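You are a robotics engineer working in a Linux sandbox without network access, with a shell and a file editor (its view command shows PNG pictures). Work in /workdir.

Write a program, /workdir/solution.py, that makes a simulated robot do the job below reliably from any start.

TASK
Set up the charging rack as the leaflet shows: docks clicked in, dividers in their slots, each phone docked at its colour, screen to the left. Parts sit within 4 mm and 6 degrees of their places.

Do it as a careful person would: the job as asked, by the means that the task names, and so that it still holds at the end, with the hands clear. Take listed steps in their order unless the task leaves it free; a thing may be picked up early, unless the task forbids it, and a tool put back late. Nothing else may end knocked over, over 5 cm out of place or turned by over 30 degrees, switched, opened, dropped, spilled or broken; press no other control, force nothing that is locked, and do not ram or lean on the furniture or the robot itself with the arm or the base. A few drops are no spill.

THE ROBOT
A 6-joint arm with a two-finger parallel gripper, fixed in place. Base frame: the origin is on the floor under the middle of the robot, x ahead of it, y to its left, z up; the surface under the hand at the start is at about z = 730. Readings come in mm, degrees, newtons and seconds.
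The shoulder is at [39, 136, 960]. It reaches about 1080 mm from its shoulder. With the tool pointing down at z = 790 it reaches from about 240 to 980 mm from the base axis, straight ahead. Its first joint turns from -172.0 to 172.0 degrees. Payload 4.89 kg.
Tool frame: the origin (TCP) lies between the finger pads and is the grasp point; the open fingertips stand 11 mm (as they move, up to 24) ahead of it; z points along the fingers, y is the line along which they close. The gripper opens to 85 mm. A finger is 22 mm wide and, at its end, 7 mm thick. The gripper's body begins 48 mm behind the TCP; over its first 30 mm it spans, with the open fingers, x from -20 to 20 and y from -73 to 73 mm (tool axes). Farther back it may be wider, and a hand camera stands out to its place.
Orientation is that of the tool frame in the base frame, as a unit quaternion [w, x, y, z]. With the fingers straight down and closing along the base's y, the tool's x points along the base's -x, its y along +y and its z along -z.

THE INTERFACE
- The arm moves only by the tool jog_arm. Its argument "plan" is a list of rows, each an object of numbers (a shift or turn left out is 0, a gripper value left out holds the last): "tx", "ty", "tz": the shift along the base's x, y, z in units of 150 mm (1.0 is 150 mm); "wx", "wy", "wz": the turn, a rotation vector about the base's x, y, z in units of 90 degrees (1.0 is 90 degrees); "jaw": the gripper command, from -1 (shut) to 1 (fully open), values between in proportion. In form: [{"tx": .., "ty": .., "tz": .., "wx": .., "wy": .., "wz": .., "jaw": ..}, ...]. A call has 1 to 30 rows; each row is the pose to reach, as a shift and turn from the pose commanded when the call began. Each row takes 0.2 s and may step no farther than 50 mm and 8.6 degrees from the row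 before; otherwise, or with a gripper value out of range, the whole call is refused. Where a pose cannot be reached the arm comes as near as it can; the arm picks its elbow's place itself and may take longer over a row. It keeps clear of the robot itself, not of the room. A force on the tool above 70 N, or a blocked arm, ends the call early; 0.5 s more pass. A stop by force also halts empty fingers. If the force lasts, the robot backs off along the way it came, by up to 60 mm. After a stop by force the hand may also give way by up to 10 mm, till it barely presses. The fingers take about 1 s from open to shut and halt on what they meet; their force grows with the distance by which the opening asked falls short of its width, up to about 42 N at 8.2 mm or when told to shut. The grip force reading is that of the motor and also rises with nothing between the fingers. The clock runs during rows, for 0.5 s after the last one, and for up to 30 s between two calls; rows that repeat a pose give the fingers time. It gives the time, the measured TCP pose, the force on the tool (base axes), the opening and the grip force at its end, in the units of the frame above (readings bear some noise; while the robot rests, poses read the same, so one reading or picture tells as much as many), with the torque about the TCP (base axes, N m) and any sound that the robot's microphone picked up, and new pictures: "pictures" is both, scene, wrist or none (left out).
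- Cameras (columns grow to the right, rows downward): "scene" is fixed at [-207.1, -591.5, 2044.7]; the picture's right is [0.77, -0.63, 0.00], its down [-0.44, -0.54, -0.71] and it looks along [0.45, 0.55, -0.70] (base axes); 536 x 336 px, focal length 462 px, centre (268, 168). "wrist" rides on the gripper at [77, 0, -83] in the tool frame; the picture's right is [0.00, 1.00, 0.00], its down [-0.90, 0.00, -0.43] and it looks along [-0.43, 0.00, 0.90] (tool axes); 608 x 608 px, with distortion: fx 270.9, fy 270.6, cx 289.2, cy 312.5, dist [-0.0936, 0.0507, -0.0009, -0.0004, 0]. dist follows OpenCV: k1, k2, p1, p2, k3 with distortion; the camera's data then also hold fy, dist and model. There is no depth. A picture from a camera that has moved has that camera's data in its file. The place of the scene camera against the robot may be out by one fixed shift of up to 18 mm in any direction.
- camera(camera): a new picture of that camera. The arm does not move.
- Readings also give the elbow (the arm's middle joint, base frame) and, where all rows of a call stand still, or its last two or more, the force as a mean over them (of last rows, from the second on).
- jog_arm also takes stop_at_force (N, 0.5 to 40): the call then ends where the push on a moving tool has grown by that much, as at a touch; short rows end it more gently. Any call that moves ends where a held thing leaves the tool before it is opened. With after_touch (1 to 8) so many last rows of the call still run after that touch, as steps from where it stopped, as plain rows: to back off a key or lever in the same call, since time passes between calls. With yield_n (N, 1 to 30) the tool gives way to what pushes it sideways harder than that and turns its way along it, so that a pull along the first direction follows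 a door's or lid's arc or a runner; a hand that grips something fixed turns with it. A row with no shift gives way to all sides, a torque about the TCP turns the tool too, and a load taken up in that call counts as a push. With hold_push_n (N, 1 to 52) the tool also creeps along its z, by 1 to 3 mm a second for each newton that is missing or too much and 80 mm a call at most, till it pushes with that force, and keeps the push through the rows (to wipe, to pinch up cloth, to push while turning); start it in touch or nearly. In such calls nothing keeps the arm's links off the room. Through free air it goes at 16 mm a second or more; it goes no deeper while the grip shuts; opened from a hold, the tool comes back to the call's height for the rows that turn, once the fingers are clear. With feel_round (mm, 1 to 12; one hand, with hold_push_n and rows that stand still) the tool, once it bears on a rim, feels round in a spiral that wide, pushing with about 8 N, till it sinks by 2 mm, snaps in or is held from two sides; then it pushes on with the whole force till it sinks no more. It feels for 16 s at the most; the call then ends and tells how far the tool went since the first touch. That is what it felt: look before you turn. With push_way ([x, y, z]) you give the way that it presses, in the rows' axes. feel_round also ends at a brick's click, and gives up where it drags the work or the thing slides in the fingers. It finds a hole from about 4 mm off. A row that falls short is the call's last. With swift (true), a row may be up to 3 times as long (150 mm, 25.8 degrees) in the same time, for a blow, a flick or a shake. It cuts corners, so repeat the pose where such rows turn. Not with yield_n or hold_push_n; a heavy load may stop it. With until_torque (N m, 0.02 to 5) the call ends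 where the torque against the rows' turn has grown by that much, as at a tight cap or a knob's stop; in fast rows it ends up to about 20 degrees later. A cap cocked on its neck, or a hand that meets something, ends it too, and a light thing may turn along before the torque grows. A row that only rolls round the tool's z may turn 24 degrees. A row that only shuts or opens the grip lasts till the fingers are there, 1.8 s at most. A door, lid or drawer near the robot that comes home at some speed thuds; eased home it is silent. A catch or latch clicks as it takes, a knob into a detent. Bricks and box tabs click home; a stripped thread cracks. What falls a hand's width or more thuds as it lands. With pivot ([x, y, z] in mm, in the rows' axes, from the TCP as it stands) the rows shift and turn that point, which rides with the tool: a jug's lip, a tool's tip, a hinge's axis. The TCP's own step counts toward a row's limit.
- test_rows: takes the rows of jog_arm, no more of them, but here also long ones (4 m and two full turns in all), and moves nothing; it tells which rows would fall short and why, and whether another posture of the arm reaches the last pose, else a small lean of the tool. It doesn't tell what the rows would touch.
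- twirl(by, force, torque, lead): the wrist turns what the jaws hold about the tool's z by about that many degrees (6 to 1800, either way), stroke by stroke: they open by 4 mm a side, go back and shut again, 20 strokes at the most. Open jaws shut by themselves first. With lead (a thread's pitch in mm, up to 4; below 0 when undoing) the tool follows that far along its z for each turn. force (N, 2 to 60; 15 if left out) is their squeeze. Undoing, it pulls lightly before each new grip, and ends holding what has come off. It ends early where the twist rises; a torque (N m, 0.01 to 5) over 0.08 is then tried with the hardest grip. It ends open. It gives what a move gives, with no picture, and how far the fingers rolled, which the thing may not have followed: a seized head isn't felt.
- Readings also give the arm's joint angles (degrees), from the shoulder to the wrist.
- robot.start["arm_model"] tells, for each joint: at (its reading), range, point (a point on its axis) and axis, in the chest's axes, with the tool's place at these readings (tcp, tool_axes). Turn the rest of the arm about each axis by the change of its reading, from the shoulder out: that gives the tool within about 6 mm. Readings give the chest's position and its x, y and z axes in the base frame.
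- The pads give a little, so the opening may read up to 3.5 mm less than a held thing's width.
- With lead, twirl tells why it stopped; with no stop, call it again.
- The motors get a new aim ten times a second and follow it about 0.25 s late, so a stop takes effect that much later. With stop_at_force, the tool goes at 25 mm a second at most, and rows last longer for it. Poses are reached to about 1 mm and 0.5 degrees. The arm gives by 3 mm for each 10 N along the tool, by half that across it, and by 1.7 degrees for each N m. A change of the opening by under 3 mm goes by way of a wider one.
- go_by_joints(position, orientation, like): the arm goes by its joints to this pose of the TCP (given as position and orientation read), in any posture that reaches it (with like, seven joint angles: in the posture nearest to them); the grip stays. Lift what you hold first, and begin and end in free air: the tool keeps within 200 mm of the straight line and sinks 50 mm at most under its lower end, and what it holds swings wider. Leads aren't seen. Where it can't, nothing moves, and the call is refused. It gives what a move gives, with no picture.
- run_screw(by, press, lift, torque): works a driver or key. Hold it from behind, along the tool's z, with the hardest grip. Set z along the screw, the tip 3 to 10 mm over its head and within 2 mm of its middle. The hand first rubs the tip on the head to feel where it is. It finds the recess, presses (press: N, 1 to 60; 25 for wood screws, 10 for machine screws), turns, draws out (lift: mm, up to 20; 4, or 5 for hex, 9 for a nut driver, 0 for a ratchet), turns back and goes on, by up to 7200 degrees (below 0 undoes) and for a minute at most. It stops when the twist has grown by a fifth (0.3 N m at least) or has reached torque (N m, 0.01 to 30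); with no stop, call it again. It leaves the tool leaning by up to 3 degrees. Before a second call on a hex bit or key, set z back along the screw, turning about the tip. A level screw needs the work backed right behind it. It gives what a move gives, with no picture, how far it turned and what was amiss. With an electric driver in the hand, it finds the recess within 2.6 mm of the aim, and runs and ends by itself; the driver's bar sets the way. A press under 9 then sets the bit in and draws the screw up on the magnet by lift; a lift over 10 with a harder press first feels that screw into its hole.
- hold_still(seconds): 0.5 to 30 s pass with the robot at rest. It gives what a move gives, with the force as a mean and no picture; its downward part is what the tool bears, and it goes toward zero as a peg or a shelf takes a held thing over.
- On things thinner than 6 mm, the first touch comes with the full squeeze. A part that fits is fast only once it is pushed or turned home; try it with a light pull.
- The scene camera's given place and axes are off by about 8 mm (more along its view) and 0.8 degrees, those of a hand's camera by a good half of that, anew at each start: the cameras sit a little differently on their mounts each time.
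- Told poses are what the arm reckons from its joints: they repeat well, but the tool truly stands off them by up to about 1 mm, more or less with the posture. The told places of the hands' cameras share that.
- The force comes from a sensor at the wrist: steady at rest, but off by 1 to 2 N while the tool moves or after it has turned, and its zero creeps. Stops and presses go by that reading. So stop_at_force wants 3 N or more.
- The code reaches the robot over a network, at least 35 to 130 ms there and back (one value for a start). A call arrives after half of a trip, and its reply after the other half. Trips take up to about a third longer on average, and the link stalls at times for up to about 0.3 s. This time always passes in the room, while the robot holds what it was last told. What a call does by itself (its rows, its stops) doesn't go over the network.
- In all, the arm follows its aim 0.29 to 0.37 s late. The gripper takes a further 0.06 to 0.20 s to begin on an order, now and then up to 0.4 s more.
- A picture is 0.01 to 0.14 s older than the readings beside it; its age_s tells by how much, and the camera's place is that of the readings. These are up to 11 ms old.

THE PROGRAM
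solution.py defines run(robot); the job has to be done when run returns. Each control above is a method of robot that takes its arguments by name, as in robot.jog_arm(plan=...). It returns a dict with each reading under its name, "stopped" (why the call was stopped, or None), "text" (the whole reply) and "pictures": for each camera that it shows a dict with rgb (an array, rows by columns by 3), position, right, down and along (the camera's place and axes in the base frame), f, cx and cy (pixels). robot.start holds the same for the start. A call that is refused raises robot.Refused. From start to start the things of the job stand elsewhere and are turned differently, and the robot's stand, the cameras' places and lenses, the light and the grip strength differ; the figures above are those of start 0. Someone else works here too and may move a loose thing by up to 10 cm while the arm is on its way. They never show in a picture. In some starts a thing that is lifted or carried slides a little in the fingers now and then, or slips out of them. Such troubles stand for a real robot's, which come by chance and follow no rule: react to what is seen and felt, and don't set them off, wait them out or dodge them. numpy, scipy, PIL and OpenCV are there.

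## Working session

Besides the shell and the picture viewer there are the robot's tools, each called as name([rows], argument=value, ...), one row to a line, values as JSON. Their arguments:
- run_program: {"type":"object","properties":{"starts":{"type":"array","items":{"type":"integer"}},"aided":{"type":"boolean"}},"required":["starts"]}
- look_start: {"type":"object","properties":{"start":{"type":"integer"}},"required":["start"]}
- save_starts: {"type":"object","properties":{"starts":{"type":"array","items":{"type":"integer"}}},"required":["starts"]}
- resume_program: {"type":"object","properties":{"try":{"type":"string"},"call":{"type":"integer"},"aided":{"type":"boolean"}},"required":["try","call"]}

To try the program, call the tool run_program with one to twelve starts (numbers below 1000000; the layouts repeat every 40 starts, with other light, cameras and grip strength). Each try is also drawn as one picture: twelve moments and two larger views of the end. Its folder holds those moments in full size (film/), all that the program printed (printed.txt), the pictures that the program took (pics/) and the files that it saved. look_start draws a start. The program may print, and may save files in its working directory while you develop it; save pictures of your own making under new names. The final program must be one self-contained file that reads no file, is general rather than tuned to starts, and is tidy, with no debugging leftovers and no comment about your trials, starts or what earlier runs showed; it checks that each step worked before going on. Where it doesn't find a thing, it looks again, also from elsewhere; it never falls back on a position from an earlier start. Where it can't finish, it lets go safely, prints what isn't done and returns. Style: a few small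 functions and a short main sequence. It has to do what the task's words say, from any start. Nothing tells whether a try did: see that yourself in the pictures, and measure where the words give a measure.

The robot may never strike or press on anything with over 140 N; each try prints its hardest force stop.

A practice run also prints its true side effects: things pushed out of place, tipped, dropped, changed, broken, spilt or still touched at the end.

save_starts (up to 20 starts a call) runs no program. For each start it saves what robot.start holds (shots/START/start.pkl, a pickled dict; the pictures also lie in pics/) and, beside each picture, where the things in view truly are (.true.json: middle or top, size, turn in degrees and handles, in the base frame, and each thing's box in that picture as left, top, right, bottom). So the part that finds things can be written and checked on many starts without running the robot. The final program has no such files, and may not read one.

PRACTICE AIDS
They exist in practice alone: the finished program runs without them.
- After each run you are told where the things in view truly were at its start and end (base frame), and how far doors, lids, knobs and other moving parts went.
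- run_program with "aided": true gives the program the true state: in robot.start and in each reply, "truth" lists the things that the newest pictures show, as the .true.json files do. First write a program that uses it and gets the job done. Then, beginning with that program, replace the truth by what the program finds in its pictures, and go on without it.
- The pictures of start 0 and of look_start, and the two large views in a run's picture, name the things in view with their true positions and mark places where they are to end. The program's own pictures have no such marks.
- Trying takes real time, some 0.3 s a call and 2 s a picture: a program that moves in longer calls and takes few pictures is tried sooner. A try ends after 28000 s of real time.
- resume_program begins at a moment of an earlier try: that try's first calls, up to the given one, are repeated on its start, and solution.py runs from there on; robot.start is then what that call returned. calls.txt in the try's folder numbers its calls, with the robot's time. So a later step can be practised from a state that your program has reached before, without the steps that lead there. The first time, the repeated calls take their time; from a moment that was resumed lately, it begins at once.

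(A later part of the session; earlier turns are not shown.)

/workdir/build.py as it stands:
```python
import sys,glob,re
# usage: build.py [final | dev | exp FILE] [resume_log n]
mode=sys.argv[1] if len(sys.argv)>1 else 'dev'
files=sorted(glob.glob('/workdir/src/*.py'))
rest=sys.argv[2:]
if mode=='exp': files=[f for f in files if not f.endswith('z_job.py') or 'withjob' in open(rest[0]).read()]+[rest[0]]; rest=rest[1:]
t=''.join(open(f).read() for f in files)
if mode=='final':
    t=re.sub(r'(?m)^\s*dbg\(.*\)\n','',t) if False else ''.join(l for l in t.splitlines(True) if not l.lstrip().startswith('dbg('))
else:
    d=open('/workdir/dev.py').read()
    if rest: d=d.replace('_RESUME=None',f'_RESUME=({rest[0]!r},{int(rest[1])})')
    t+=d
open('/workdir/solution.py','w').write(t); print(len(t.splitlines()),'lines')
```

```bash
cd /workdir && cat src/z_job.py
```

```text
# ---------------------------------------------------------------- the job

# Views as target in the rack's frame, distance, and the arguments of `pointing`.
CALIBRATION = [((0, 0, 0), 240, *angles) for angles in
               ((0, 0, 0), (85, 0, 0), (0, 30, 0), (-85, 0, 0), (0, -15, 25), (0, 5, -25))]
SURVEY = [((60, -290, 0), 320, -25, 15), ((140, -60, 0), 320, -10, 20), ((0, 0, 0), 430, 0, 5),
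          ((140, 120, 0), 320, 15, 20), ((40, 270, 40), 300, 50, 15)]
ROUNDS = 10


def overview(y=280):
    return shift(560, y, TABLE + 350) @ pointing(0, 15)


class Job:
    """Knows where the things are and puts the parts into the rack."""

    def __init__(self, robot):
        self.arm = Arm(robot)
        self.rack = None
        self.things, self.holders, self.stages = [], [], stages_of(PHONES)
        self.held = self.grasp = self.origin = self.suspect = None

    @property
    def seats(self):
        return sum(self.stages, [])

    def space(self, without=None):
        return Space(self.arm.reach, self.rack, [thing for thing in self.things if thing is not without])

    def group(self, base):
        return [base, *(thing for thing in self.things if thing.base is base)]

    def lose(self, part, why):
        self.things.remove(part)
        self.held, self.suspect = None, place(part.pose)
        raise Trouble(f"the {part.shape.name} {why}")

    # Looking

    def locate_rack(self):
        """Finds the rack, calibrates the camera on it and reads its labels."""
        self.arm.go(self.arm.reach.pulled_in(shift(z=max(0, TABLE + 350 - self.arm.tool[2, 3])) @ self.arm.tool))
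        for y in (280, 0, 520):
            self.arm.go(overview(y), gap=FULL_GAP)
            first = self.arm.view()
            self.rack = find_rack(first)
            if self.rack:
                break
        else:
            raise Trouble("the rack is not to be seen")
        self.things = [self.rack]
        views = [first, *self.look(CALIBRATION)]
        self.arm.mount = calibrate(self.rack, views, [])
        self.stages = stages_of(read_labels(views, self.rack))
        dbg('labels', [seat.shape.name for seat in self.stages[2]], job=self)

    def look(self, sights):
        """Takes those of the views that the hand can get to."""
        views = []
        for target, distance, *angles in sights:
            tool = self.arm.reach.pulled_in(looking(mapped(self.rack.pose, target), distance, *angles))
            if self.space().free(tool[None], hand_boxes(FULL_GAP), 15)[0]:
                self.travel(tool, FULL_GAP)
                views.append(self.arm.view())
        return views

    def look_around(self, point):
        target = mapped(inv(self.rack.pose), [*point[:2], TABLE + 20])
        return self.look([(target, 260, *angles) for angles in ((70, 20), (0, 0), (0, 30), (-70, 20))])

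    def survey(self):
        """Finds the holders, the leaflets and all the parts."""
        views, centre = self.look(SURVEY), place(self.rack.pose)
        for shape, y in zip(HOLDERS, (280, 0, -280)):
            holder = find_holder(views, self.things, shape, centre)
            if holder is None:
                views += self.look_around(centre + [80, y, 0])
                holder = find_holder(views, self.things, shape, centre)
            if holder is None:
                raise Trouble(f"the holder with the {shape.parts[0].name} is not to be seen")
            self.holders.append(holder)
            self.things.append(holder)
        self.things += find_leaflets(views, self.things, centre)
        for holder in self.holders:
            self.things += stock(views, self.things, holder)
        self.find_missing(views)
        dbg('survey', job=self)

    def missing(self):
        return list((Counter(seat.shape for seat in self.seats) - Counter(t.shape for t in self.things)).elements())

    def find_missing(self, views):
        """Finds the parts whose places are not known, with more views where needed."""
        for further in (None, (150, 200), (150, -200), (-150, 0), (0, 350), (0, -350)):
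            if further and self.missing():
                views = views + self.look_around(mapped(self.rack.pose, (*further, 0)))[::2]
            for shape in self.missing():
                holder = next(holder for holder in self.holders if shape in holder.shape.parts)
                around, radius = (place(holder.pose), 280) if self.suspect is None else (self.suspect, 220)
                if further:
                    around, radius = place(self.rack.pose), 500
                hints = [Thing(shape, holder.pose @ spot, holder) for spot in holder.shape.places]
                hints += [Thing(shape, self.rack.pose @ seat.spot, self.rack)
                          for seat in self.seats if seat.shape is shape]
                part = find_loose(views, self.things, shape, around, radius, hints)
                self.things += [part] if part else []
        self.suspect = None

    def review(self):
        """Checks by pictures that every part is where it is thought to be, and finds those that are not."""
        views = self.look(SURVEY)
        if self.suspect is not None:
            for holder in self.holders:
                follow_holder(views, self.things, self.group(holder))
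            views += self.look_around(self.suspect)
        clicked = [seat.part for seat in self.stages[0]]
        for part in [t for t in self.things if t.shape in (DOCK, DIVIDER, *PHONES) and t not in clicked]:
            support = support_of(views, part, self.things)
            dbg('review', part.shape.name, place(part.pose), support)
            if support < (0 if part.base else 0.5):
                self.things.remove(part)
        for seat in self.seats:
            seat.part = seat.part if seat.part in self.things else None
        self.find_missing(views)
        dbg('reviewed', job=self)

    # Moving

    def travel(self, end, gap):
        body = np.concatenate([hand_boxes(self.arm.gap), hand_boxes(gap)[5:]])
        if not self.arm.go(*self.space().route(self.arm.tool, end, body, 18), gap=gap):
            raise Trouble(f"the hand was stopped: {self.arm.stopped}")

    def carry(self, end):
        """Takes the held part along until the tool is at `end`."""
        load = inv(self.arm.tool) @ shift(z=[[0], [-SLIDE / 2], [-SLIDE]]) @ self.held.solids
        body = np.concatenate([hand_boxes(self.arm.gap), *load])
        arrived = self.arm.go(*self.space(self.held).route(self.arm.tool, end, body, 9))
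        self.check_hold()
        if not arrived:
            raise Trouble(f"the hand was stopped: {self.arm.stopped}")

    def check_hold(self):
        """Updates the held part's pose and makes sure that it is still between the fingers."""
        self.held.pose = self.arm.tool @ inv(self.grasp.hold)
        if abs(self.arm.gap - self.grasp.width) > min(4, self.grasp.width / 2) or "left the tool" in self.arm.stopped:
            self.lose(self.held, "is not in the fingers")

    # Handling

    def choose(self, seat):
        """The part for the seat, its grasp, and whether that takes it straight in. Loose parts go first."""
        seated = [other.part for other in self.seats]
        parts = [thing for thing in self.things if thing.shape is seat.shape and thing not in seated]
        parts.sort(key=lambda part: (part.base in self.holders, -part.pose[1, 3]))
        goals = [self.rack.pose @ seat.spot @ twin for twin in seat.shape.twins]
        for part, margin in itertools.product(parts, (2.5, 0.5)):
            direct = self.space(part).grasp(part, goals, margin)
            grasp = direct or self.space(part).parking_grasp(part, self.rack, goals, margin)
            if grasp:
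                return part, grasp, direct is not None
        raise Trouble(f"no {seat.shape.name} can be grasped" if parts else f"a {seat.shape.name} is not to be seen")

    def confirm(self, part):
        """Corrects the part's pose by a close look."""
        view = self.arm.view()
        dbg('before pick', part.shape.name, step_of(part.pose), job=self)
        if part.base:
            slack, frame = [1.5, 1.5, 0.7, 0.05, 0.05, 0.7], shift(*place(part.pose))
            share = fit(self.group(part.base), [view], self.things, slack, frame=frame)
        else:
            share = fit_loose(part, [view], self.things, 0.7)
        support = support_of([view], part, self.things)
        dbg('at pick', part.shape.name, step_of(part.pose), share, support, job=self)
        if part.base and share < 0.3:
            self.suspect = place(part.pose)
            raise Trouble(f"the {part.base.shape.name} has moved")
        if share < 0.3 or support < 0:
            self.lose(part, "has moved")

    def pick(self, part, grasp):
        """Grips the part and lifts it."""
        self.travel(part.pose @ grasp.hold @ shift(z=-STAND_OFF), grasp.opening)
        self.confirm(part)
        tool = part.pose @ grasp.hold
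        self.arm.go(tool @ shift(z=20 - STAND_OFF))
        if not self.arm.creep(tool, 10) and norm(place(tool) - place(self.arm.tool)) > 3:
            self.arm.go(self.arm.tool @ shift(z=-STAND_OFF), step=15)
            self.lose(part, "is not free to grip")
        self.arm.grip(grasp.width - 10)
        offset = mapped(inv(tool), place(self.arm.tool)) * [1, 0, 1]
        self.held, self.grasp, self.origin = part, grasp._replace(hold=grasp.hold @ shift(*offset)), part.pose
        part.base = None
        dbg('gripped', self.arm.gap, offset)
        self.check_hold()
        lifted = self.arm.creep(shift(z=LIFT) @ self.arm.tool, 20)
        self.check_hold()
        if not lifted:
            raise Trouble(f"the {part.shape.name} is stuck")

    def correct_hold(self, pose):
        self.held.pose, self.grasp = pose, self.grasp._replace(hold=inv(pose) @ self.arm.tool)

    def lower(self, goal, force):
        """Lowers the held part until it meets this force; gives how high it then is above `goal`."""
        self.arm.creep(shift(z=goal[2, 3] - self.held.pose[2, 3] - 8 - force / 3) @ self.arm.tool, force)
        self.check_hold()
        dbg('lowered', force, step_of(inv(goal) @ self.held.pose), self.arm.heard)
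        return self.held.pose[2, 3] - goal[2, 3]

    def line_up(self, spot, entry):
        """Brings the held part over `spot`, a pose in the rack's frame. A touch beside
        the hole tells how far the part has slid in the fingers, and a close look the rest."""
        beside = shift(y=-8) @ self.rack.pose @ spot
        self.carry(shift(z=LIFT) @ beside @ self.grasp.hold)
        self.correct_hold(shift(z=-self.lower(shift(z=entry) @ beside, 5)) @ self.held.pose)
        self.arm.go(shift(z=12) @ self.arm.tool)
        self.check_hold()
        view = self.arm.view()
        dbg('before hover', step_of(self.rack.pose), job=self)
        refit_held(view, self.held, self.things)
        self.correct_hold(self.held.pose)
        share = fit(self.group(self.rack), [view], self.things, [1.5, 1.5, 0.1, 0.05, 0.05, 0.3], frame=beside)
        dbg('at hover', share, step_of(self.rack.pose), job=self)
        self.arm.go(shift(z=entry + 7) @ self.rack.pose @ spot @ self.grasp.hold)
        self.check_hold()

    def insert(self, seat, spot):
        """Pushes the held part home: a dock until it clicks, the others to their full depth."""
        for force in (15, 20, 25):
            self.line_up(spot, seat.entry)
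            goal, self.arm.heard = self.rack.pose @ spot, ""
            if self.lower(goal, 6) > seat.entry - 4:
                self.arm.feel_round(15)
                self.check_hold()
                dbg('felt', step_of(inv(goal) @ self.held.pose), self.arm.stopped)
            left = self.lower(goal, force)
            if "snap" in self.arm.heard if seat.shape is DOCK else -8 < left < 3:
                seat.part = self.held
                self.let_go()
                seat.part.pose, seat.part.base = goal, self.rack
                return
            self.arm.creep(shift(z=LIFT - left) @ self.arm.tool, 25)
            self.check_hold()
        raise Trouble(f"the {seat.shape.name} does not go in")

    def set_down(self, goal):
        self.carry(shift(z=LIFT) @ goal @ self.grasp.hold)
        self.lower(goal, 6)
        self.held.pose = placed_at(goal, [*place(self.held.pose)[:2], goal[2, 3]])
        self.let_go()

    def let_go(self):
        self.held = None
        self.arm.grip(self.grasp.opening)
        self.arm.go(self.arm.tool @ shift(z=-STAND_OFF), step=15)

    def put_back(self):
        """Frees the hand after a setback: a part that is still held goes back to where it was."""
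        try:
            if self.held:
                self.set_down(self.origin)
        except Trouble:
            if self.held:
                self.lower(shift(z=TABLE), 6)
                self.let_go()

    def fill(self, seat):
        for _ in range(4):
            part, grasp, direct = self.choose(seat)
            dbg('grasp', part.shape.name, place(part.pose), direct, grasp.width, grasp.opening, place(grasp.hold), self.arm.reach.angles(part.pose @ grasp.hold), self.arm.reach.angles(grasp.goal @ grasp.hold))
            spot = inv(self.rack.pose) @ grasp.goal
            self.pick(part, grasp)
            if direct:
                return self.insert(seat, spot)
            self.set_down(grasp.goal)
        raise Trouble(f"the {seat.shape.name} cannot be turned the right way")

    def complete(self, seats):
        """Fills the seats in their order, looks at the result, and makes good what went wrong."""
        why = "a part does not stay in its place"
        for _ in range(ROUNDS):
            try:
                for seat in seats:
                    if not seat.part:
                        self.fill(seat)
            except Trouble as trouble:
                why = str(trouble)
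                dbg('TROUBLE', why)
                print("Looking again:", why)
                self.put_back()
            self.review()
            if all(seat.part for seat in seats):
                return
        raise Trouble(why)


def run(robot):
    job = Job(robot)
    try:
        job.locate_rack()
        job.survey()
        seats = []
        for stage in job.stages:
            seats += stage
            job.complete(seats)
        job.travel(overview(), FULL_GAP)
        print("The rack is set up.")
    except (Trouble, robot.Refused) as trouble:
        job.put_back()
        undone = Counter(seat.shape.name for seat in job.seats if not seat.part)
        print(f"Stopped because {trouble}. Not in the rack:", ", ".join(f"{n} x {name}" for name, n in undone.items()))
```

```bash
cd /workdir && python build.py dev && cat src/a_base.py src/b_arm.py
```

```text
1306 lines
"""Sets up the charging rack: six docks, seven dividers, then six phones.

Lengths are in mm and angles in degrees. A pose is a 4 x 4 matrix. A box is a
4 x 4 matrix too: it maps the cube from -1 to 1 onto the box. Most of the
geometry works on stacks of them as well.
"""
import functools
import itertools
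from collections import Counter, namedtuple

import cv2
import numpy as np
from scipy import ndimage
from scipy.optimize import least_squares, linear_sum_assignment
from scipy.spatial.transform import Rotation

inv = np.linalg.inv
norm = np.linalg.norm
UP = np.array([0.0, 0.0, 1.0])
CORNERS = np.array(list(itertools.product((-1.0, 1.0), repeat=3)))


class Trouble(Exception):
    """A step did not work."""


# ---------------------------------------------------------------- geometry

def shift(x=0.0, y=0.0, z=0.0):
    offsets = np.stack(np.broadcast_arrays(x, y, z), -1)
    pose = np.tile(np.eye(4), (*offsets.shape[:-1], 1, 1))
    pose[..., :3, 3] = offsets
    return pose


def turn(x=0.0, y=0.0, z=0.0):
    """The pose that turns by the rotation vector (x, y, z)."""
    pose = shift(x, y, z)
    turns = Rotation.from_rotvec(place(pose).reshape(-1, 3), degrees=True).as_matrix()
    pose[..., :3, :3], pose[..., :3, 3] = turns.reshape(pose[..., :3, :3].shape), 0
    return pose


def nudge(step):
    """The pose of a shift and a rotation vector, six numbers in all."""
    return shift(*step[:3]) @ turn(*step[3:])


def turn_of(pose):
    return Rotation.from_matrix(pose[:3, :3]).as_rotvec(degrees=True)


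def step_of(pose):
    return np.r_[pose[:3, 3], turn_of(pose)]


def place(pose):
    return pose[..., :3, 3]


def placed_at(pose, point):
    moved = pose.copy()
    moved[:3, 3] = point
    return moved


def mapped(pose, points):
    return np.asarray(points) @ np.swapaxes(pose[..., :3, :3], -1, -2) + (
        place(pose)[..., None, :] if pose.ndim > 2 else place(pose))


def unit(vectors):
    return vectors / np.maximum(norm(vectors, axis=-1, keepdims=True), 1e-9)


def dot(a, b):
    return (a * b).sum(-1)


def heading(x, y):
    return np.degrees(np.arctan2(y, x))


def wrapped(angle):
    return (angle + 180) % 360 - 180


def box(size, centre=(0, 0, 0)):
    return shift(*centre) @ np.diag([*np.divide(size, 2), 1])


def extent(boxes):
    """How far each box reaches from its middle along the base's axes."""
    return np.abs(boxes[..., :3, :3]).sum(-1)


def collides(movers, obstacles, margin):
    """For each set of boxes in `movers`: whether one of them is within `margin` of an obstacle."""
    margin = np.broadcast_to(margin, len(movers))
    apart = place(obstacles) - place(movers)[:, :, None]
    room = extent(movers)[:, :, None] + extent(obstacles) + margin[:, None, None, None]
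    sets, i, j = np.nonzero((np.abs(apart) < room).all(-1))
    a, b = movers[sets, i, :3, :3], obstacles[j, :3, :3]
    of_a, of_b = unit(a.swapaxes(1, 2)), unit(b.swapaxes(1, 2))
    across = np.cross(of_a[:, :, None], of_b[:, None]).reshape(-1, 9, 3)
    axes = np.concatenate([of_a, of_b, unit(across + 1e-6)], axis=1)
    room = np.abs(axes @ a).sum(-1) + np.abs(axes @ b).sum(-1) + margin[sets, None]
    hit = (np.abs(dot(axes, apart[sets, i, j, None])) < room).all(-1)
    return np.bincount(sets[hit], minlength=len(movers)) > 0


def ray_hits(into, eye, rays):
    """How far along each ray from `eye` a box begins; `into` is the box's inverse."""
    start = mapped(into, eye[None])
    rays = rays @ np.swapaxes(into[..., :3, :3], -1, -2) + 1e-12
    enter = ((-np.sign(rays) - start) / rays).max(-1)
    leave = ((np.sign(rays) - start) / rays).min(-1)
    return np.where((enter < leave) & (enter > 0), enter, np.inf)


# ---------------------------------------------------------------- the arm

DOWN = turn(y=180)
EYE = np.array([77.0, 0.0, -83.0])
FULL_GAP = 85.0
PAD_WIDTH, PAD_LENGTH = 22.0, 37.5


def tip_ahead(gap):
    """How far the fingertips stand ahead of the TCP at this opening."""
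    return np.sqrt(57.5 ** 2 - (gap / 2 - 5.7) ** 2) - 33.0


def hand_boxes(gap):
    """The hand in the tool frame: the camera, the body and the links of both fingers."""
    g, tip, shut = gap / 2, tip_ahead(gap), 1 - gap / FULL_GAP
    crank = (62 - 7 * shut ** 2, -88 + 24 * shut)
    links = [((g + 3.5, tip), (g + 3.5, tip - 38), 7, PAD_WIDTH),
             ((g + 10, tip - 6), (g + 10, tip - 40), 7, 16),
             ((g + 7.5, tip - 39), (13, -80), 13, 39),
             ((g + 3, tip - 44), (g + 31, tip - 48), 11, 29),
             ((g + 24, tip - 42), (crank[0], crank[1] - 7), 15, 32)]
    boxes = [box((64, 28, 46), (68, 0, -105)), box((40, 70, 52), (0, 0, -78)),
             box((40, 124, 40), (0, 0, -84)), box((76, 76, 100), (0, 0, -152)),
             box((26, 32, 42), (-42, 0, -103))]
    for (start, end, thick, wide), side in itertools.product(links, (1, -1)):
        (y0, z0), (y1, z1) = np.multiply([start, end], [side, 1])
        boxes.append(shift(0, (y0 + y1) / 2, (z0 + z1) / 2) @ turn(x=heading(y1 - y0, z1 - z0))
                     @ box((wide, np.hypot(y1 - y0, z1 - z0), thick)))
    return np.array(boxes)


def pointing(spin=0.0, outward=0.0, sideways=0.0):
    """The tool pointing down, leant and then spun about the vertical."""
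    return turn(z=spin) @ turn(x=sideways, y=-outward) @ DOWN


def lean_of(tool):
    return np.degrees(np.arccos(np.clip(-tool[..., 2, 2], -1, 1)))


class Reach:
    """Where the wrist stands for a pose of the tool, and whether the arm gets there."""

    def __init__(self, start):
        model = start["arm_model"]
        points, axes = np.array(model["point"]), np.array(model["axis"])
        flat = points - np.outer(points @ axes[1], axes[1])
        self.shoulder = start["chest position"] + np.r_[points[0, :2], points[1, 2]]
        self.longest = norm(flat[3] - flat[1]) + norm(flat[4] - flat[3]) - 9
        self.aside = (points[6] - points[0]) @ axes[1]
        self.wrist = abs((points[6] - points[5]) @ axes[5])
        self.hand = (model["tcp"] - points[5]) @ axes[6]
        self.roll_limit = model["range"][6][1] - 4

    def posture(self, tool):
        """The wrist's three joints, the arm's bearing and the last joint's angle."""
        last = place(tool) - self.hand * tool[..., :3, 2]
        x, y, _ = (last - self.shoulder).T
        bearing = heading(x, y) - np.degrees(np.arcsin(np.minimum(1, self.aside / np.hypot(x, y))))
        left = turn(z=bearing)[..., :3, 1]
        back = unit(np.cross(tool[..., :3, 2], left))
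        middle = last - self.wrist * back
        roll = heading(-dot(tool[..., :3, 0], back), dot(tool[..., :3, 1], back))
        return np.stack([last, middle, middle - self.aside * left], -2), bearing, roll

    def allows(self, tool):
        joints, _, roll = self.posture(tool)
        stretch = norm(joints[..., 2, :] - self.shoulder, axis=-1)
        return (stretch > 300) & (stretch < self.longest + 1) & (np.abs(roll) < self.roll_limit)

    def pulled_in(self, tool):
        """The pose, moved level toward the robot as far as needed to be in reach."""
        for _ in range(3):
            inward = self.shoulder - self.posture(tool)[0][..., 2, :]
            excess = np.maximum(norm(inward, axis=-1) - self.longest, 0)
            tool = shift(*excess * unit(inward * [1, 1, 0]).T) @ tool
        return tool

    def wrist_boxes(self, tools):
        joints = self.posture(tools)[0]
        return shift(*np.moveaxis(joints, -1, 0)) @ np.array([box([size] * 3) for size in (110, 116, 150)])

    def angles(self, tool):
        """The arguments of `pointing` for the pose, with the spin that the last joint allows."""
        _, bearing, roll = self.posture(tool)
        x, y, z, w = Rotation.from_matrix((tool @ DOWN)[:3, :3]).as_quat()
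        spin = bearing - roll + wrapped(2 * heading(w, z) - bearing + roll)
        lean = turn_of(turn(z=-spin) @ tool @ DOWN)
        return np.array([spin, -lean[1], lean[0]])

    def line(self, start, end, step):
        """The poses after `start` on the straight way to `end`, about `step` apart."""
        a, b = self.angles(start), self.angles(end)
        way = place(end) - place(start)
        swing = abs(b[0] - a[0]) + norm(b[1:] - a[1:])
        count = int(max(norm(way), 4.6 * swing) / step) + 1
        shares = np.arange(1, count + 1)[:, None] / count
        poses = self.pulled_in(shift(*(place(start) + way * shares).T) @ pointing(*(a + (b - a) * shares).T))
        poses[-1] = end
        return poses


class Arm:
    """Moves the tool and keeps the newest readings."""

    def __init__(self, robot):
        self.robot = robot
        self.reach = Reach(robot.start)
        self.mount = np.eye(4)
        self.heard = ""
        self.take(robot.start)

    def take(self, reply):
        self.gap = reply["finger_gap"]
        self.stopped = reply["stopped"] or ""
        self.heard += str(reply.get("heard", ""))
        self.tool = shift(*reply["position"])
        self.tool[:3, :3] = Rotation.from_quat(np.roll(reply["orientation"], -1)).as_matrix()

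    def go(self, *stops, gap=None, step=36, **options):
        """Goes straight from stop to stop, pausing at each, and tells whether it got to the last."""
        poses = [self.tool]
        for stop in stops:
            poses += [*self.reach.line(poses[-1], stop, step), stop, stop]
        for first in range(0, len(poses) - 1, 30):
            base, *ahead = poses[first:first + 31]
            rows = [np.r_[(place(pose) - place(base)) / 150, turn_of(pose @ inv(base)) / 90] for pose in ahead]
            plan = [dict(zip(("tx", "ty", "tz", "wx", "wy", "wz"), row.tolist()), **jaw(gap)) for row in rows]
            self.take(self.robot.jog_arm(plan=plan, **options))
            if self.stopped:
                return False
        return True

    def creep(self, stop, force):
        """Goes slowly toward `stop` and tells whether it got there without meeting this force."""
        return self.go(stop, step=5, stop_at_force=force)

    def feel_round(self, force):
        """Feels for the hole below and presses the held part into it."""
        self.take(self.robot.jog_arm(plan=[{"tz": 0}] * 2, hold_push_n=force, feel_round=5, push_way=[0, 0, -1]))

    def grip(self, gap):
        self.take(self.robot.jog_arm(plan=[jaw(gap)]))

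    def view(self):
        picture = self.robot.camera(camera="wrist")["pictures"]["wrist"]
        return View(picture, self.mount, self.tool, self.gap)


def jaw(gap):
    """The entry of a row that asks for this opening; None keeps the last one."""
    return {} if gap is None else {"jaw": float(np.clip(2 * gap / FULL_GAP - 1, -1, 1))}
```

```bash
cd /workdir && cat src/bb_view.py src/c_things.py src/e_plan.py
```

```text
# ---------------------------------------------------------------- pictures

# Paints as seen beside the table: logs of red / green, blue / green and brightness,
# each against the table's, and their spreads.
LOOKS = {
    "table": ((0.0, 0.0, -0.05), (0.022, 0.022, 0.3)),
    "wood": ((0.38, -0.25, -0.65), (0.04, 0.055, 0.4)),
    "grey": ((0.1, 0.125, -0.05), (0.02, 0.022, 0.25)),
    "white": ((0.155, 0.055, 0.15), (0.028, 0.028, 0.35)),
    "shade": ((0.15, 0.045, -0.7), (0.035, 0.035, 0.3)),
    "black": ((0.13, 0.08, -1.2), (0.06, 0.06, 0.45)),
    "glass": ((0.15, 0.05, -1.6), (0.15, 0.15, 0.4)),
    "red": ((1.15, 0.01, -0.3), (0.17, 0.05, 0.25)),
    "blue": ((-0.28, 0.6, -0.3), (0.11, 0.09, 0.3)),
    "green": ((-0.53, -0.41, -0.3), (0.1, 0.07, 0.25)),
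    "yellow": ((0.32, -1.05, 0.0), (0.04, 0.25, 0.25)),
    "purple": ((0.48, 0.68, -0.2), (0.08, 0.12, 0.25)),
}
PAINTS = list(LOOKS)


def tones(image):
    """Each pixel's two log colour ratios and log brightness, against the table's."""
    red, green, blue = np.moveaxis(cv2.GaussianBlur(image, (0, 0), 0.7) + 8, -1, 0)
    tone = np.log(np.stack([red / green, blue / green, red + green + blue], -1))
    greenish = (np.abs(tone[..., :2].sum(-1) + 0.3) < 0.15) & (tone[..., :2].max(-1) < 0.03) & (green > 60)
    return tone - np.median(tone[greenish], axis=0)


def likeness(tone):
    """For each paint, how well each pixel matches it, as a log likelihood."""
    fits = [-3.5 * np.log1p((((tone - np.float32(mean)) / np.float32(spread)) ** 2).sum(-1) / 4)
            - np.float32(np.log(np.prod(spread))) for mean, spread in LOOKS.values()]
    return np.logaddexp(fits, np.float32(-1.0))


class View:
    """A picture from the hand's camera; `mount` corrects the camera's told pose."""

    def __init__(self, picture, mount, tool, gap):
        axes = np.transpose([picture["right"], picture["down"], picture["along"]])
        self.told = shift(*picture["position"])
        self.told[:3, :3] = Rotation.from_matrix(axes).as_matrix()
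        self.pose = self.told @ mount
        self.focal = np.array([picture["f"], picture["fy"]])
        self.centre = np.array([picture["cx"], picture["cy"]])
        self.dist = np.array(picture["dist"])
        self.image = picture["rgb"].astype(np.float32)
        self.like = likeness(tones(self.image))
        self.tool = tool
        self.hand = tool @ hand_boxes(gap)[1:]

    @property
    def eye(self):
        return place(self.pose)

    def pixels(self, points):
        """Column and row of each point; far outside for a point behind the camera."""
        x, y, z = np.moveaxis((points - self.eye) @ self.pose[:3, :3], -1, 0)
        z = np.maximum(z, 1.0)
        x, y = x / z, y / z
        k1, k2, p1, p2, _ = self.dist
        r = x * x + y * y
        gain = 1 + k1 * r + k2 * r * r + 2 * (p1 * y + p2 * x)
        return np.stack([x * gain + p2 * r, y * gain + p1 * r], -1) * self.focal + self.centre

    def inside(self, pixels, border=0):
        return ((pixels >= border) & (pixels <= np.subtract(self.image.shape[1::-1], border + 1))).all(-1)

    def sees(self, points, boxes):
        """Which points are in the picture and hidden neither by the boxes nor by the hand."""
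        rays = points - self.eye
        first = ray_hits(inv(np.concatenate([boxes, self.hand])), self.eye, unit(rays)).min(0)
        return self.inside(self.pixels(points), 6) & (first > norm(rays, axis=1) - 1.0)

    def rays(self, step):
        """The direction of every `step`-th pixel."""
        grid = np.dstack(np.mgrid[:self.image.shape[0]:step, :self.image.shape[1]:step][::-1])
        flat = cv2.undistortPoints(((grid - self.centre) / self.focal).reshape(-1, 1, 2), np.eye(3), self.dist)
        return unit(np.insert(flat.reshape(grid.shape), 2, 1, axis=-1)) @ self.pose[:3, :3].T

    def expected(self, things):
        """Range and paint that the things, the hand and the table would give each pixel."""
        rays = self.rays(2)
        depth = np.full(rays.shape[:2], np.inf)
        paint = np.zeros(depth.shape, int)
        pieces = [(piece @ box((2.2, 2.2, 2.2)), 0) for piece in self.hand]
        pieces += [piece for thing in things for piece in zip(thing.pose @ thing.shape.boxes, thing.shape.paints)]
        for piece, colour in pieces:
            corners = np.clip(self.pixels(mapped(piece, CORNERS)) / 2, -99, 9999).astype(int)
            (left, top), (right, bottom) = np.maximum([corners.min(0) - 8, corners.max(0) + 8], 0)
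            window = np.s_[top:bottom, left:right]
            hits = ray_hits(inv(piece), self.eye, rays[window])
            paint[window][hits < depth[window]] = colour
            depth[window] = np.minimum(depth[window], hits)
        return [cv2.resize(layer.astype(np.float32), self.image.shape[1::-1], interpolation=cv2.INTER_NEAREST)
                for layer in (depth, paint)]


# ---------------------------------------------------------------- the things

TABLE = 730.0
COLOURS = ("red", "blue", "green", "yellow", "white", "purple")
HALF_TURNS = [turn(x=180), turn(y=180), turn(z=180)]


class Shape:
    """Painted boxes, the main one first. `marks` are flat and lie on the main one.
    Turned by one of `twins` the shape is the same, by one of `flips` it looks much the same."""

    def __init__(self, name, solids, marks=(), twins=(), flips=(), rounded=0.0, grain=6.0):
        self.name, self.rounded = name, rounded
        self.twins, self.flips = [np.eye(4), *twins], [np.eye(4), *flips]
        self.paints = np.array([PAINTS.index(paint) for _, paint in [*solids, *marks]])
        self.boxes = np.array([piece for piece, _ in [*solids, *marks]])
        self.solids = self.boxes[:len(solids)]
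        self.size = 2 * np.diag(self.boxes[0])[:3]
        self.corners = mapped(self.solids, CORNERS).reshape(-1, 3)
        self.spots = self.spread_spots(grain)
        self.edges = self.spread_edges(grain * 0.6)

    def spread_spots(self, grain):
        """Points all over the surface: place, outward area and paint."""
        rows = []
        for solid, paint in zip(self.solids, self.paints):
            size = 2 * np.diag(solid)[:3]
            for axis, side in itertools.product(range(3), (-1, 1)):
                ticks = [[side] if k == axis else middles(size[k], grain) for k in range(3)]
                points = mapped(solid, list(itertools.product(*ticks)))
                area = np.eye(3)[axis] * side * size.prod() / size[axis] / len(points)
                rows += [[*point, *area, paint] for point in points]
        rows = np.array(rows)
        for mark, paint in list(zip(self.boxes, self.paints))[len(self.solids):]:
            rows[np.abs(mapped(inv(mark), rows[:, :3])).max(1) < 1, 6] = paint
        return rows[:, :3], rows[:, 3:6], rows[:, 6].astype(int)

    def spread_edges(self, grain):
        """Points along the edges: place, the normals of the two faces, and the box's number."""
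        rows = []
        for index, piece in enumerate(self.boxes):
            radius = self.rounded if index == 0 else 0.0
            half = np.diag(piece)[:3] - radius
            for axis, s, t in itertools.product(range(3), (-1, 1), (-1, 1)):
                way, a, b = np.roll(np.eye(3), -axis, axis=0) * [[1], [s], [t]]
                reach = half[axis] - 1.5 - 1.5 * radius
                rows += [[*(place(piece) + half * (a + b) + way * reach * tick), *a, *b, index]
                         for tick in middles(2 * reach, grain) if PAINTS[self.paints[index]] != "glass"]
        rows = np.array(rows)
        return rows[:, :3], rows[:, 3:6], rows[:, 6:9], rows[:, 9].astype(int)


def middles(length, grain):
    """The middles of the pieces, about `grain` long, of a length; scaled to -1..1."""
    count = int(np.ceil(max(length, 0) / grain))
    return (2 * np.arange(count) + 1) / max(count, 1) - 1


def row(count, pitch):
    """Places along y, from left to right."""
    return pitch * ((count - 1) / 2 - np.arange(count))


def phone_shape(colour):
    screen, lenses = box((52, 0.1, 112), (0, 4.5, 0)), box((11, 0.1, 22), (17.5, -4.5, 45))
    return Shape(f"{colour} phone", [(box((58, 9, 122)), colour)], [(screen, "glass"), (lenses, "shade")],
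                 flips=HALF_TURNS, rounded=2.5, grain=8)


class Holder(Shape):
    """A wooden block with a row of places for parts of these shapes."""

    def __init__(self, width, length, parts, count, pitch, height):
        super().__init__("holder", [(box((width, length, 18), (0, 0, -9)), "wood")], grain=10)
        self.parts = parts
        self.places = [shift(0, y, height) for y in row(count, pitch)]


DOCK = Shape("dock", [(box((66, 18, 25)), "white"), (box((12, 4, 9), (0, 0, -17)), "white")],
             [(box((58.5, 9.6, 0.1), (0, 0, 12.5)), "shade")],
             twins=[turn(z=180)], flips=[turn(x=90), turn(x=180), turn(x=-90)], grain=4)
DIVIDER = Shape("divider", [(box((70, 4, 62)), "black")], twins=HALF_TURNS, flips=[turn(y=90)], grain=7)
PHONES = [phone_shape(colour) for colour in COLOURS]
RACK = Shape("rack", [(box((100, 330, 21), (-6, 0, -10.5)), "grey")],
             [(box((70.3, 4.3, 0.1), (0, y, 0)), "black") for y in row(7, 50)]
             + [(box((12.1, 4.6, 0.1), (0, y, 0)), "black") for y in row(6, 50)]
             + [(box((13, 30, 0.1), (-45.45, y, 0)), colour) for y, colour in zip(row(6, 50), COLOURS)],
             grain=12)
LEAFLET = Shape("leaflet", [(box((2, 420, 297), (1, 0, 148.5)), "white")], grain=20)
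LEAFLET_FOOT = Shape("leaflet", [(box((2, 420, 100), (1, 0, 50)), "white")], grain=15)
HOLDERS = [Holder(73, 240, PHONES, 6, 42, 48), Holder(60, 282, [DOCK], 6, 50, 12.5),
           Holder(84, 222, [DIVIDER], 7, 32, 18)]


class Thing:
    """A shape at a pose in the base frame; `base` is the holder or rack that it stands in."""

    def __init__(self, shape, pose, base=None):
        self.shape, self.pose, self.base = shape, pose, base

    @property
    def solids(self):
        return self.pose @ self.shape.solids


def solids_of(things):
    return np.concatenate([np.empty((0, 4, 4))] + [thing.solids for thing in things])


class Seat:
    """A place in the rack; its part goes `entry` deep into it."""

    def __init__(self, shape, y, height, entry):
        self.shape, self.spot, self.entry = shape, shift(0, y, height), entry
        self.part = None


def stages_of(phones):
    """The seats, step by step as the leaflet has them, for phones in this order from the left."""
    return [[Seat(DOCK, y, 12.5, 9) for y in row(6, 50)],
            [Seat(DIVIDER, y, 19, 12) for y in row(7, 50)],
            [Seat(phone, y, 69, 17) for phone, y in zip(phones, row(6, 50))]]


# ---------------------------------------------------------------- planning

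LIFT = 42.0        # parts are lifted, and brought over their goal, this high
STAND_OFF = 55.0   # the open hand comes in, and leaves, this far along its fingers
SLIDE = 18.0       # room left below a carried part in case it slides in the fingers
LOOK_HEIGHT = TABLE + 190
MAX_LEAN = 62.0
# The hand keeps to the rack's part of the table: boxes, in the rack's frame, that it stays out of.
BOUNDS = np.array([box((2000, 200, 2000), (0, 640, 0)), box((2000, 400, 130), (0, -620, 0)),
                   box((2000, 400, 700), (0, -830, 0))])

Grasp = namedtuple("Grasp", "hold width opening goal cost")


@functools.cache
def holds_of(shape):
    """Ways to hold a part: the tool's pose in its frame, the width held, the opening, and a cost."""
    top = shape.size[2] / 2
    aims = sorted({0, top - 10, 10 - top, *(side * max(top - 25, 0) for side in (1, -1))})
    tilt, side, aim, beyond = np.reshape(np.meshgrid(range(0, 360, 5), (0, 180), aims, range(-10, 19)), (4, -1))
    ways = []
    for spin, width, cost in ((0, shape.size[1], 0), (90, shape.size[0], 15)):
        tip = tip_ahead(width)
        holds = shift(z=aim) @ turn(z=spin + side) @ turn(y=tilt) @ DOWN @ shift(z=beyond - tip)
        pad = [(x * PAD_WIDTH / 2, 0, tip + (z - 1) * PAD_LENGTH / 2)
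               for x in middles(PAD_WIDTH, 2) for z in middles(PAD_LENGTH, 2)]
        overlap = (np.abs(mapped(holds, pad)) < shape.size / 2).all(-1).mean(-1)
        usable = (overlap > 0) & ~collides(holds[:, None] @ hand_boxes(width + 8), shape.solids, 3)
        costs = cost + 25 / np.sqrt(np.minimum(overlap[usable], 0.75))
        for room, extra in ((16, 0), (8, 20)):
            sizes = np.broadcast_arrays(width, min(width + room, FULL_GAP), costs + extra)
            ways.append((holds[usable], *sizes))
    return [np.concatenate(column) for column in zip(*ways)]


@functools.cache
def closing_hand(width, opening):
    """The room that the hand takes as it closes on a part."""
    return np.concatenate([hand_boxes(opening), hand_boxes(width)[5:]])


def looking(target, distance, *angles):
    """The pose of the tool that shows `target` well clear of the fingers."""
    tool = pointing(*angles)
    point = np.asarray(target) - tool[:3, :3] @ (EYE + distance * turn(y=-5)[:3, 2])
    return placed_at(tool, np.maximum(point, [-np.inf, -np.inf, LOOK_HEIGHT]))


def parking(rack, shape):
    """Poses of a part that lies flat in front of the rack, its top end not away from the robot."""
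    return [shift(*mapped(rack.pose, (-200, y, 0))[:2], TABLE + shape.size[1] / 2)
            @ turn(z=spin) @ turn(x=90) @ turn(z=face)
            for y in (0, -170) for spin in (0, -45, -90, -135, -180) for face in (0, 180)]


class Space:
    """Finds grasps and routes among the things."""

    def __init__(self, reach, rack, things):
        self.reach, self.front = reach, mapped(rack.pose, (-300, 0, 100))
        self.obstacles = np.concatenate([solids_of(things), rack.pose @ BOUNDS])

    def free(self, tools, body, margin):
        """For each pose of the tool: whether it is in reach, with the wrist and
        `body`, boxes in the tool's frame, clear of everything."""
        movers = np.concatenate([tools[:, None] @ body, self.reach.wrist_boxes(tools)], axis=1)
        lowest = (place(movers) - extent(movers))[..., 2].min(1)
        return self.reach.allows(tools) & (lowest > TABLE) & ~collides(movers, self.obstacles, margin)

    def grasp(self, part, goals, margin):
        """The best grasp that takes the part to one of the goals, or None."""
        holds, widths, openings, costs = holds_of(part.shape)
        picks, puts = part.pose @ holds, np.array(goals)[:, None] @ holds
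        for tools in (picks, puts):
            lean, camera = lean_of(tools), place(tools) + tools[..., :3, :3] @ EYE
            away = norm((camera - self.front)[..., :2], axis=-1)
            costs = costs + np.where(lean < MAX_LEAN, 0.4 * lean + lean ** 2 / 70 + 0.15 * away, np.inf)
        ranked = np.argsort(costs, axis=None)[:np.isfinite(costs).sum()]
        for batch in np.array_split(ranked, len(ranked) // 200 + 1):
            goal, k = np.unravel_index(batch, costs.shape)
            for end, (back, up) in itertools.product(range(2), ((0, 0), (STAND_OFF, 0), (25, 0), (0, LIFT), (0, 20))):
                if len(k):
                    tools = shift(z=up) @ (picks[k], puts[goal, k])[end] @ shift(z=-back)
                    hands = np.array([closing_hand(*sizes) for sizes in zip(widths[k], openings[k])])
                    free = self.free(tools, hands, margin)
                    goal, k = goal[free], k[free]
            if len(k):
                return Grasp(holds[k[0]], widths[k[0]], openings[k[0]], goals[goal[0]], costs[goal[0], k[0]])
        return None

    def parking_grasp(self, part, rack, goals, margin):
        """The grasp that lays the part on the table where it can best be gripped anew for one of the goals."""
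        spots = [pose for pose in parking(rack, part.shape)
                 if not collides((pose @ part.shape.solids)[None], self.obstacles, 40)[0]]
        onward = [(self.grasp(Thing(part.shape, spot), goals, margin), spot) for spot in spots]
        ranked = sorted((pair for pair in onward if pair[0]), key=lambda pair: pair[0].cost)
        return next(filter(None, (self.grasp(part, [spot], margin) for _, spot in ranked)), None)

    def detours(self, tool):
        """Poses above and beside the tool's, through which a route may lead."""
        spin = heading(*tool[:2, 1])
        offsets = [(0, 0)] + [far * turn(z=spin + side)[:2, 0] for far in (110, 200) for side in range(0, 360, 90)]
        return self.reach.pulled_in(np.array([shift(*offset, up) @ tool
                                              for offset in offsets for up in (0, 40, 90, 150, 220)]))

    def route(self, start, end, body, margin):
        """The stops of a short and low way, rather in front of the things than behind them,
        on which `body` keeps `margin` clear; near both ends it may pass closer."""
        def clear(a, b):
            tools = self.reach.line(a, b, 7)
            near = np.min([norm((tools - pose)[:, :3] * [70, 70, 70, 1], axis=(1, 2)) for pose in (start, end)], 0)
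            return self.free(tools, body, np.minimum(0.3 * near - 1, margin)).all()

        outs = [stop for stop in self.detours(start) if clear(start, stop)] or self.detours(start)[2:5]
        ins = [stop for stop in self.detours(end) if clear(stop, end)]
        ways = np.reshape([(start, a, b, end) for a in outs for b in ins], (-1, 4, 4, 4))
        costs = norm(np.diff(place(ways), axis=1), axis=2).sum(1) + (place(ways) @ [0.4, 0, 1]).sum(1)
        for way in ways[np.argsort(costs)]:
            if clear(way[1], way[2]):
                return [stop for stop, last in zip(way[1:], way) if not np.allclose(stop, last, atol=0.01)] or [end]
        raise Trouble("there is no clear way for the hand")
```

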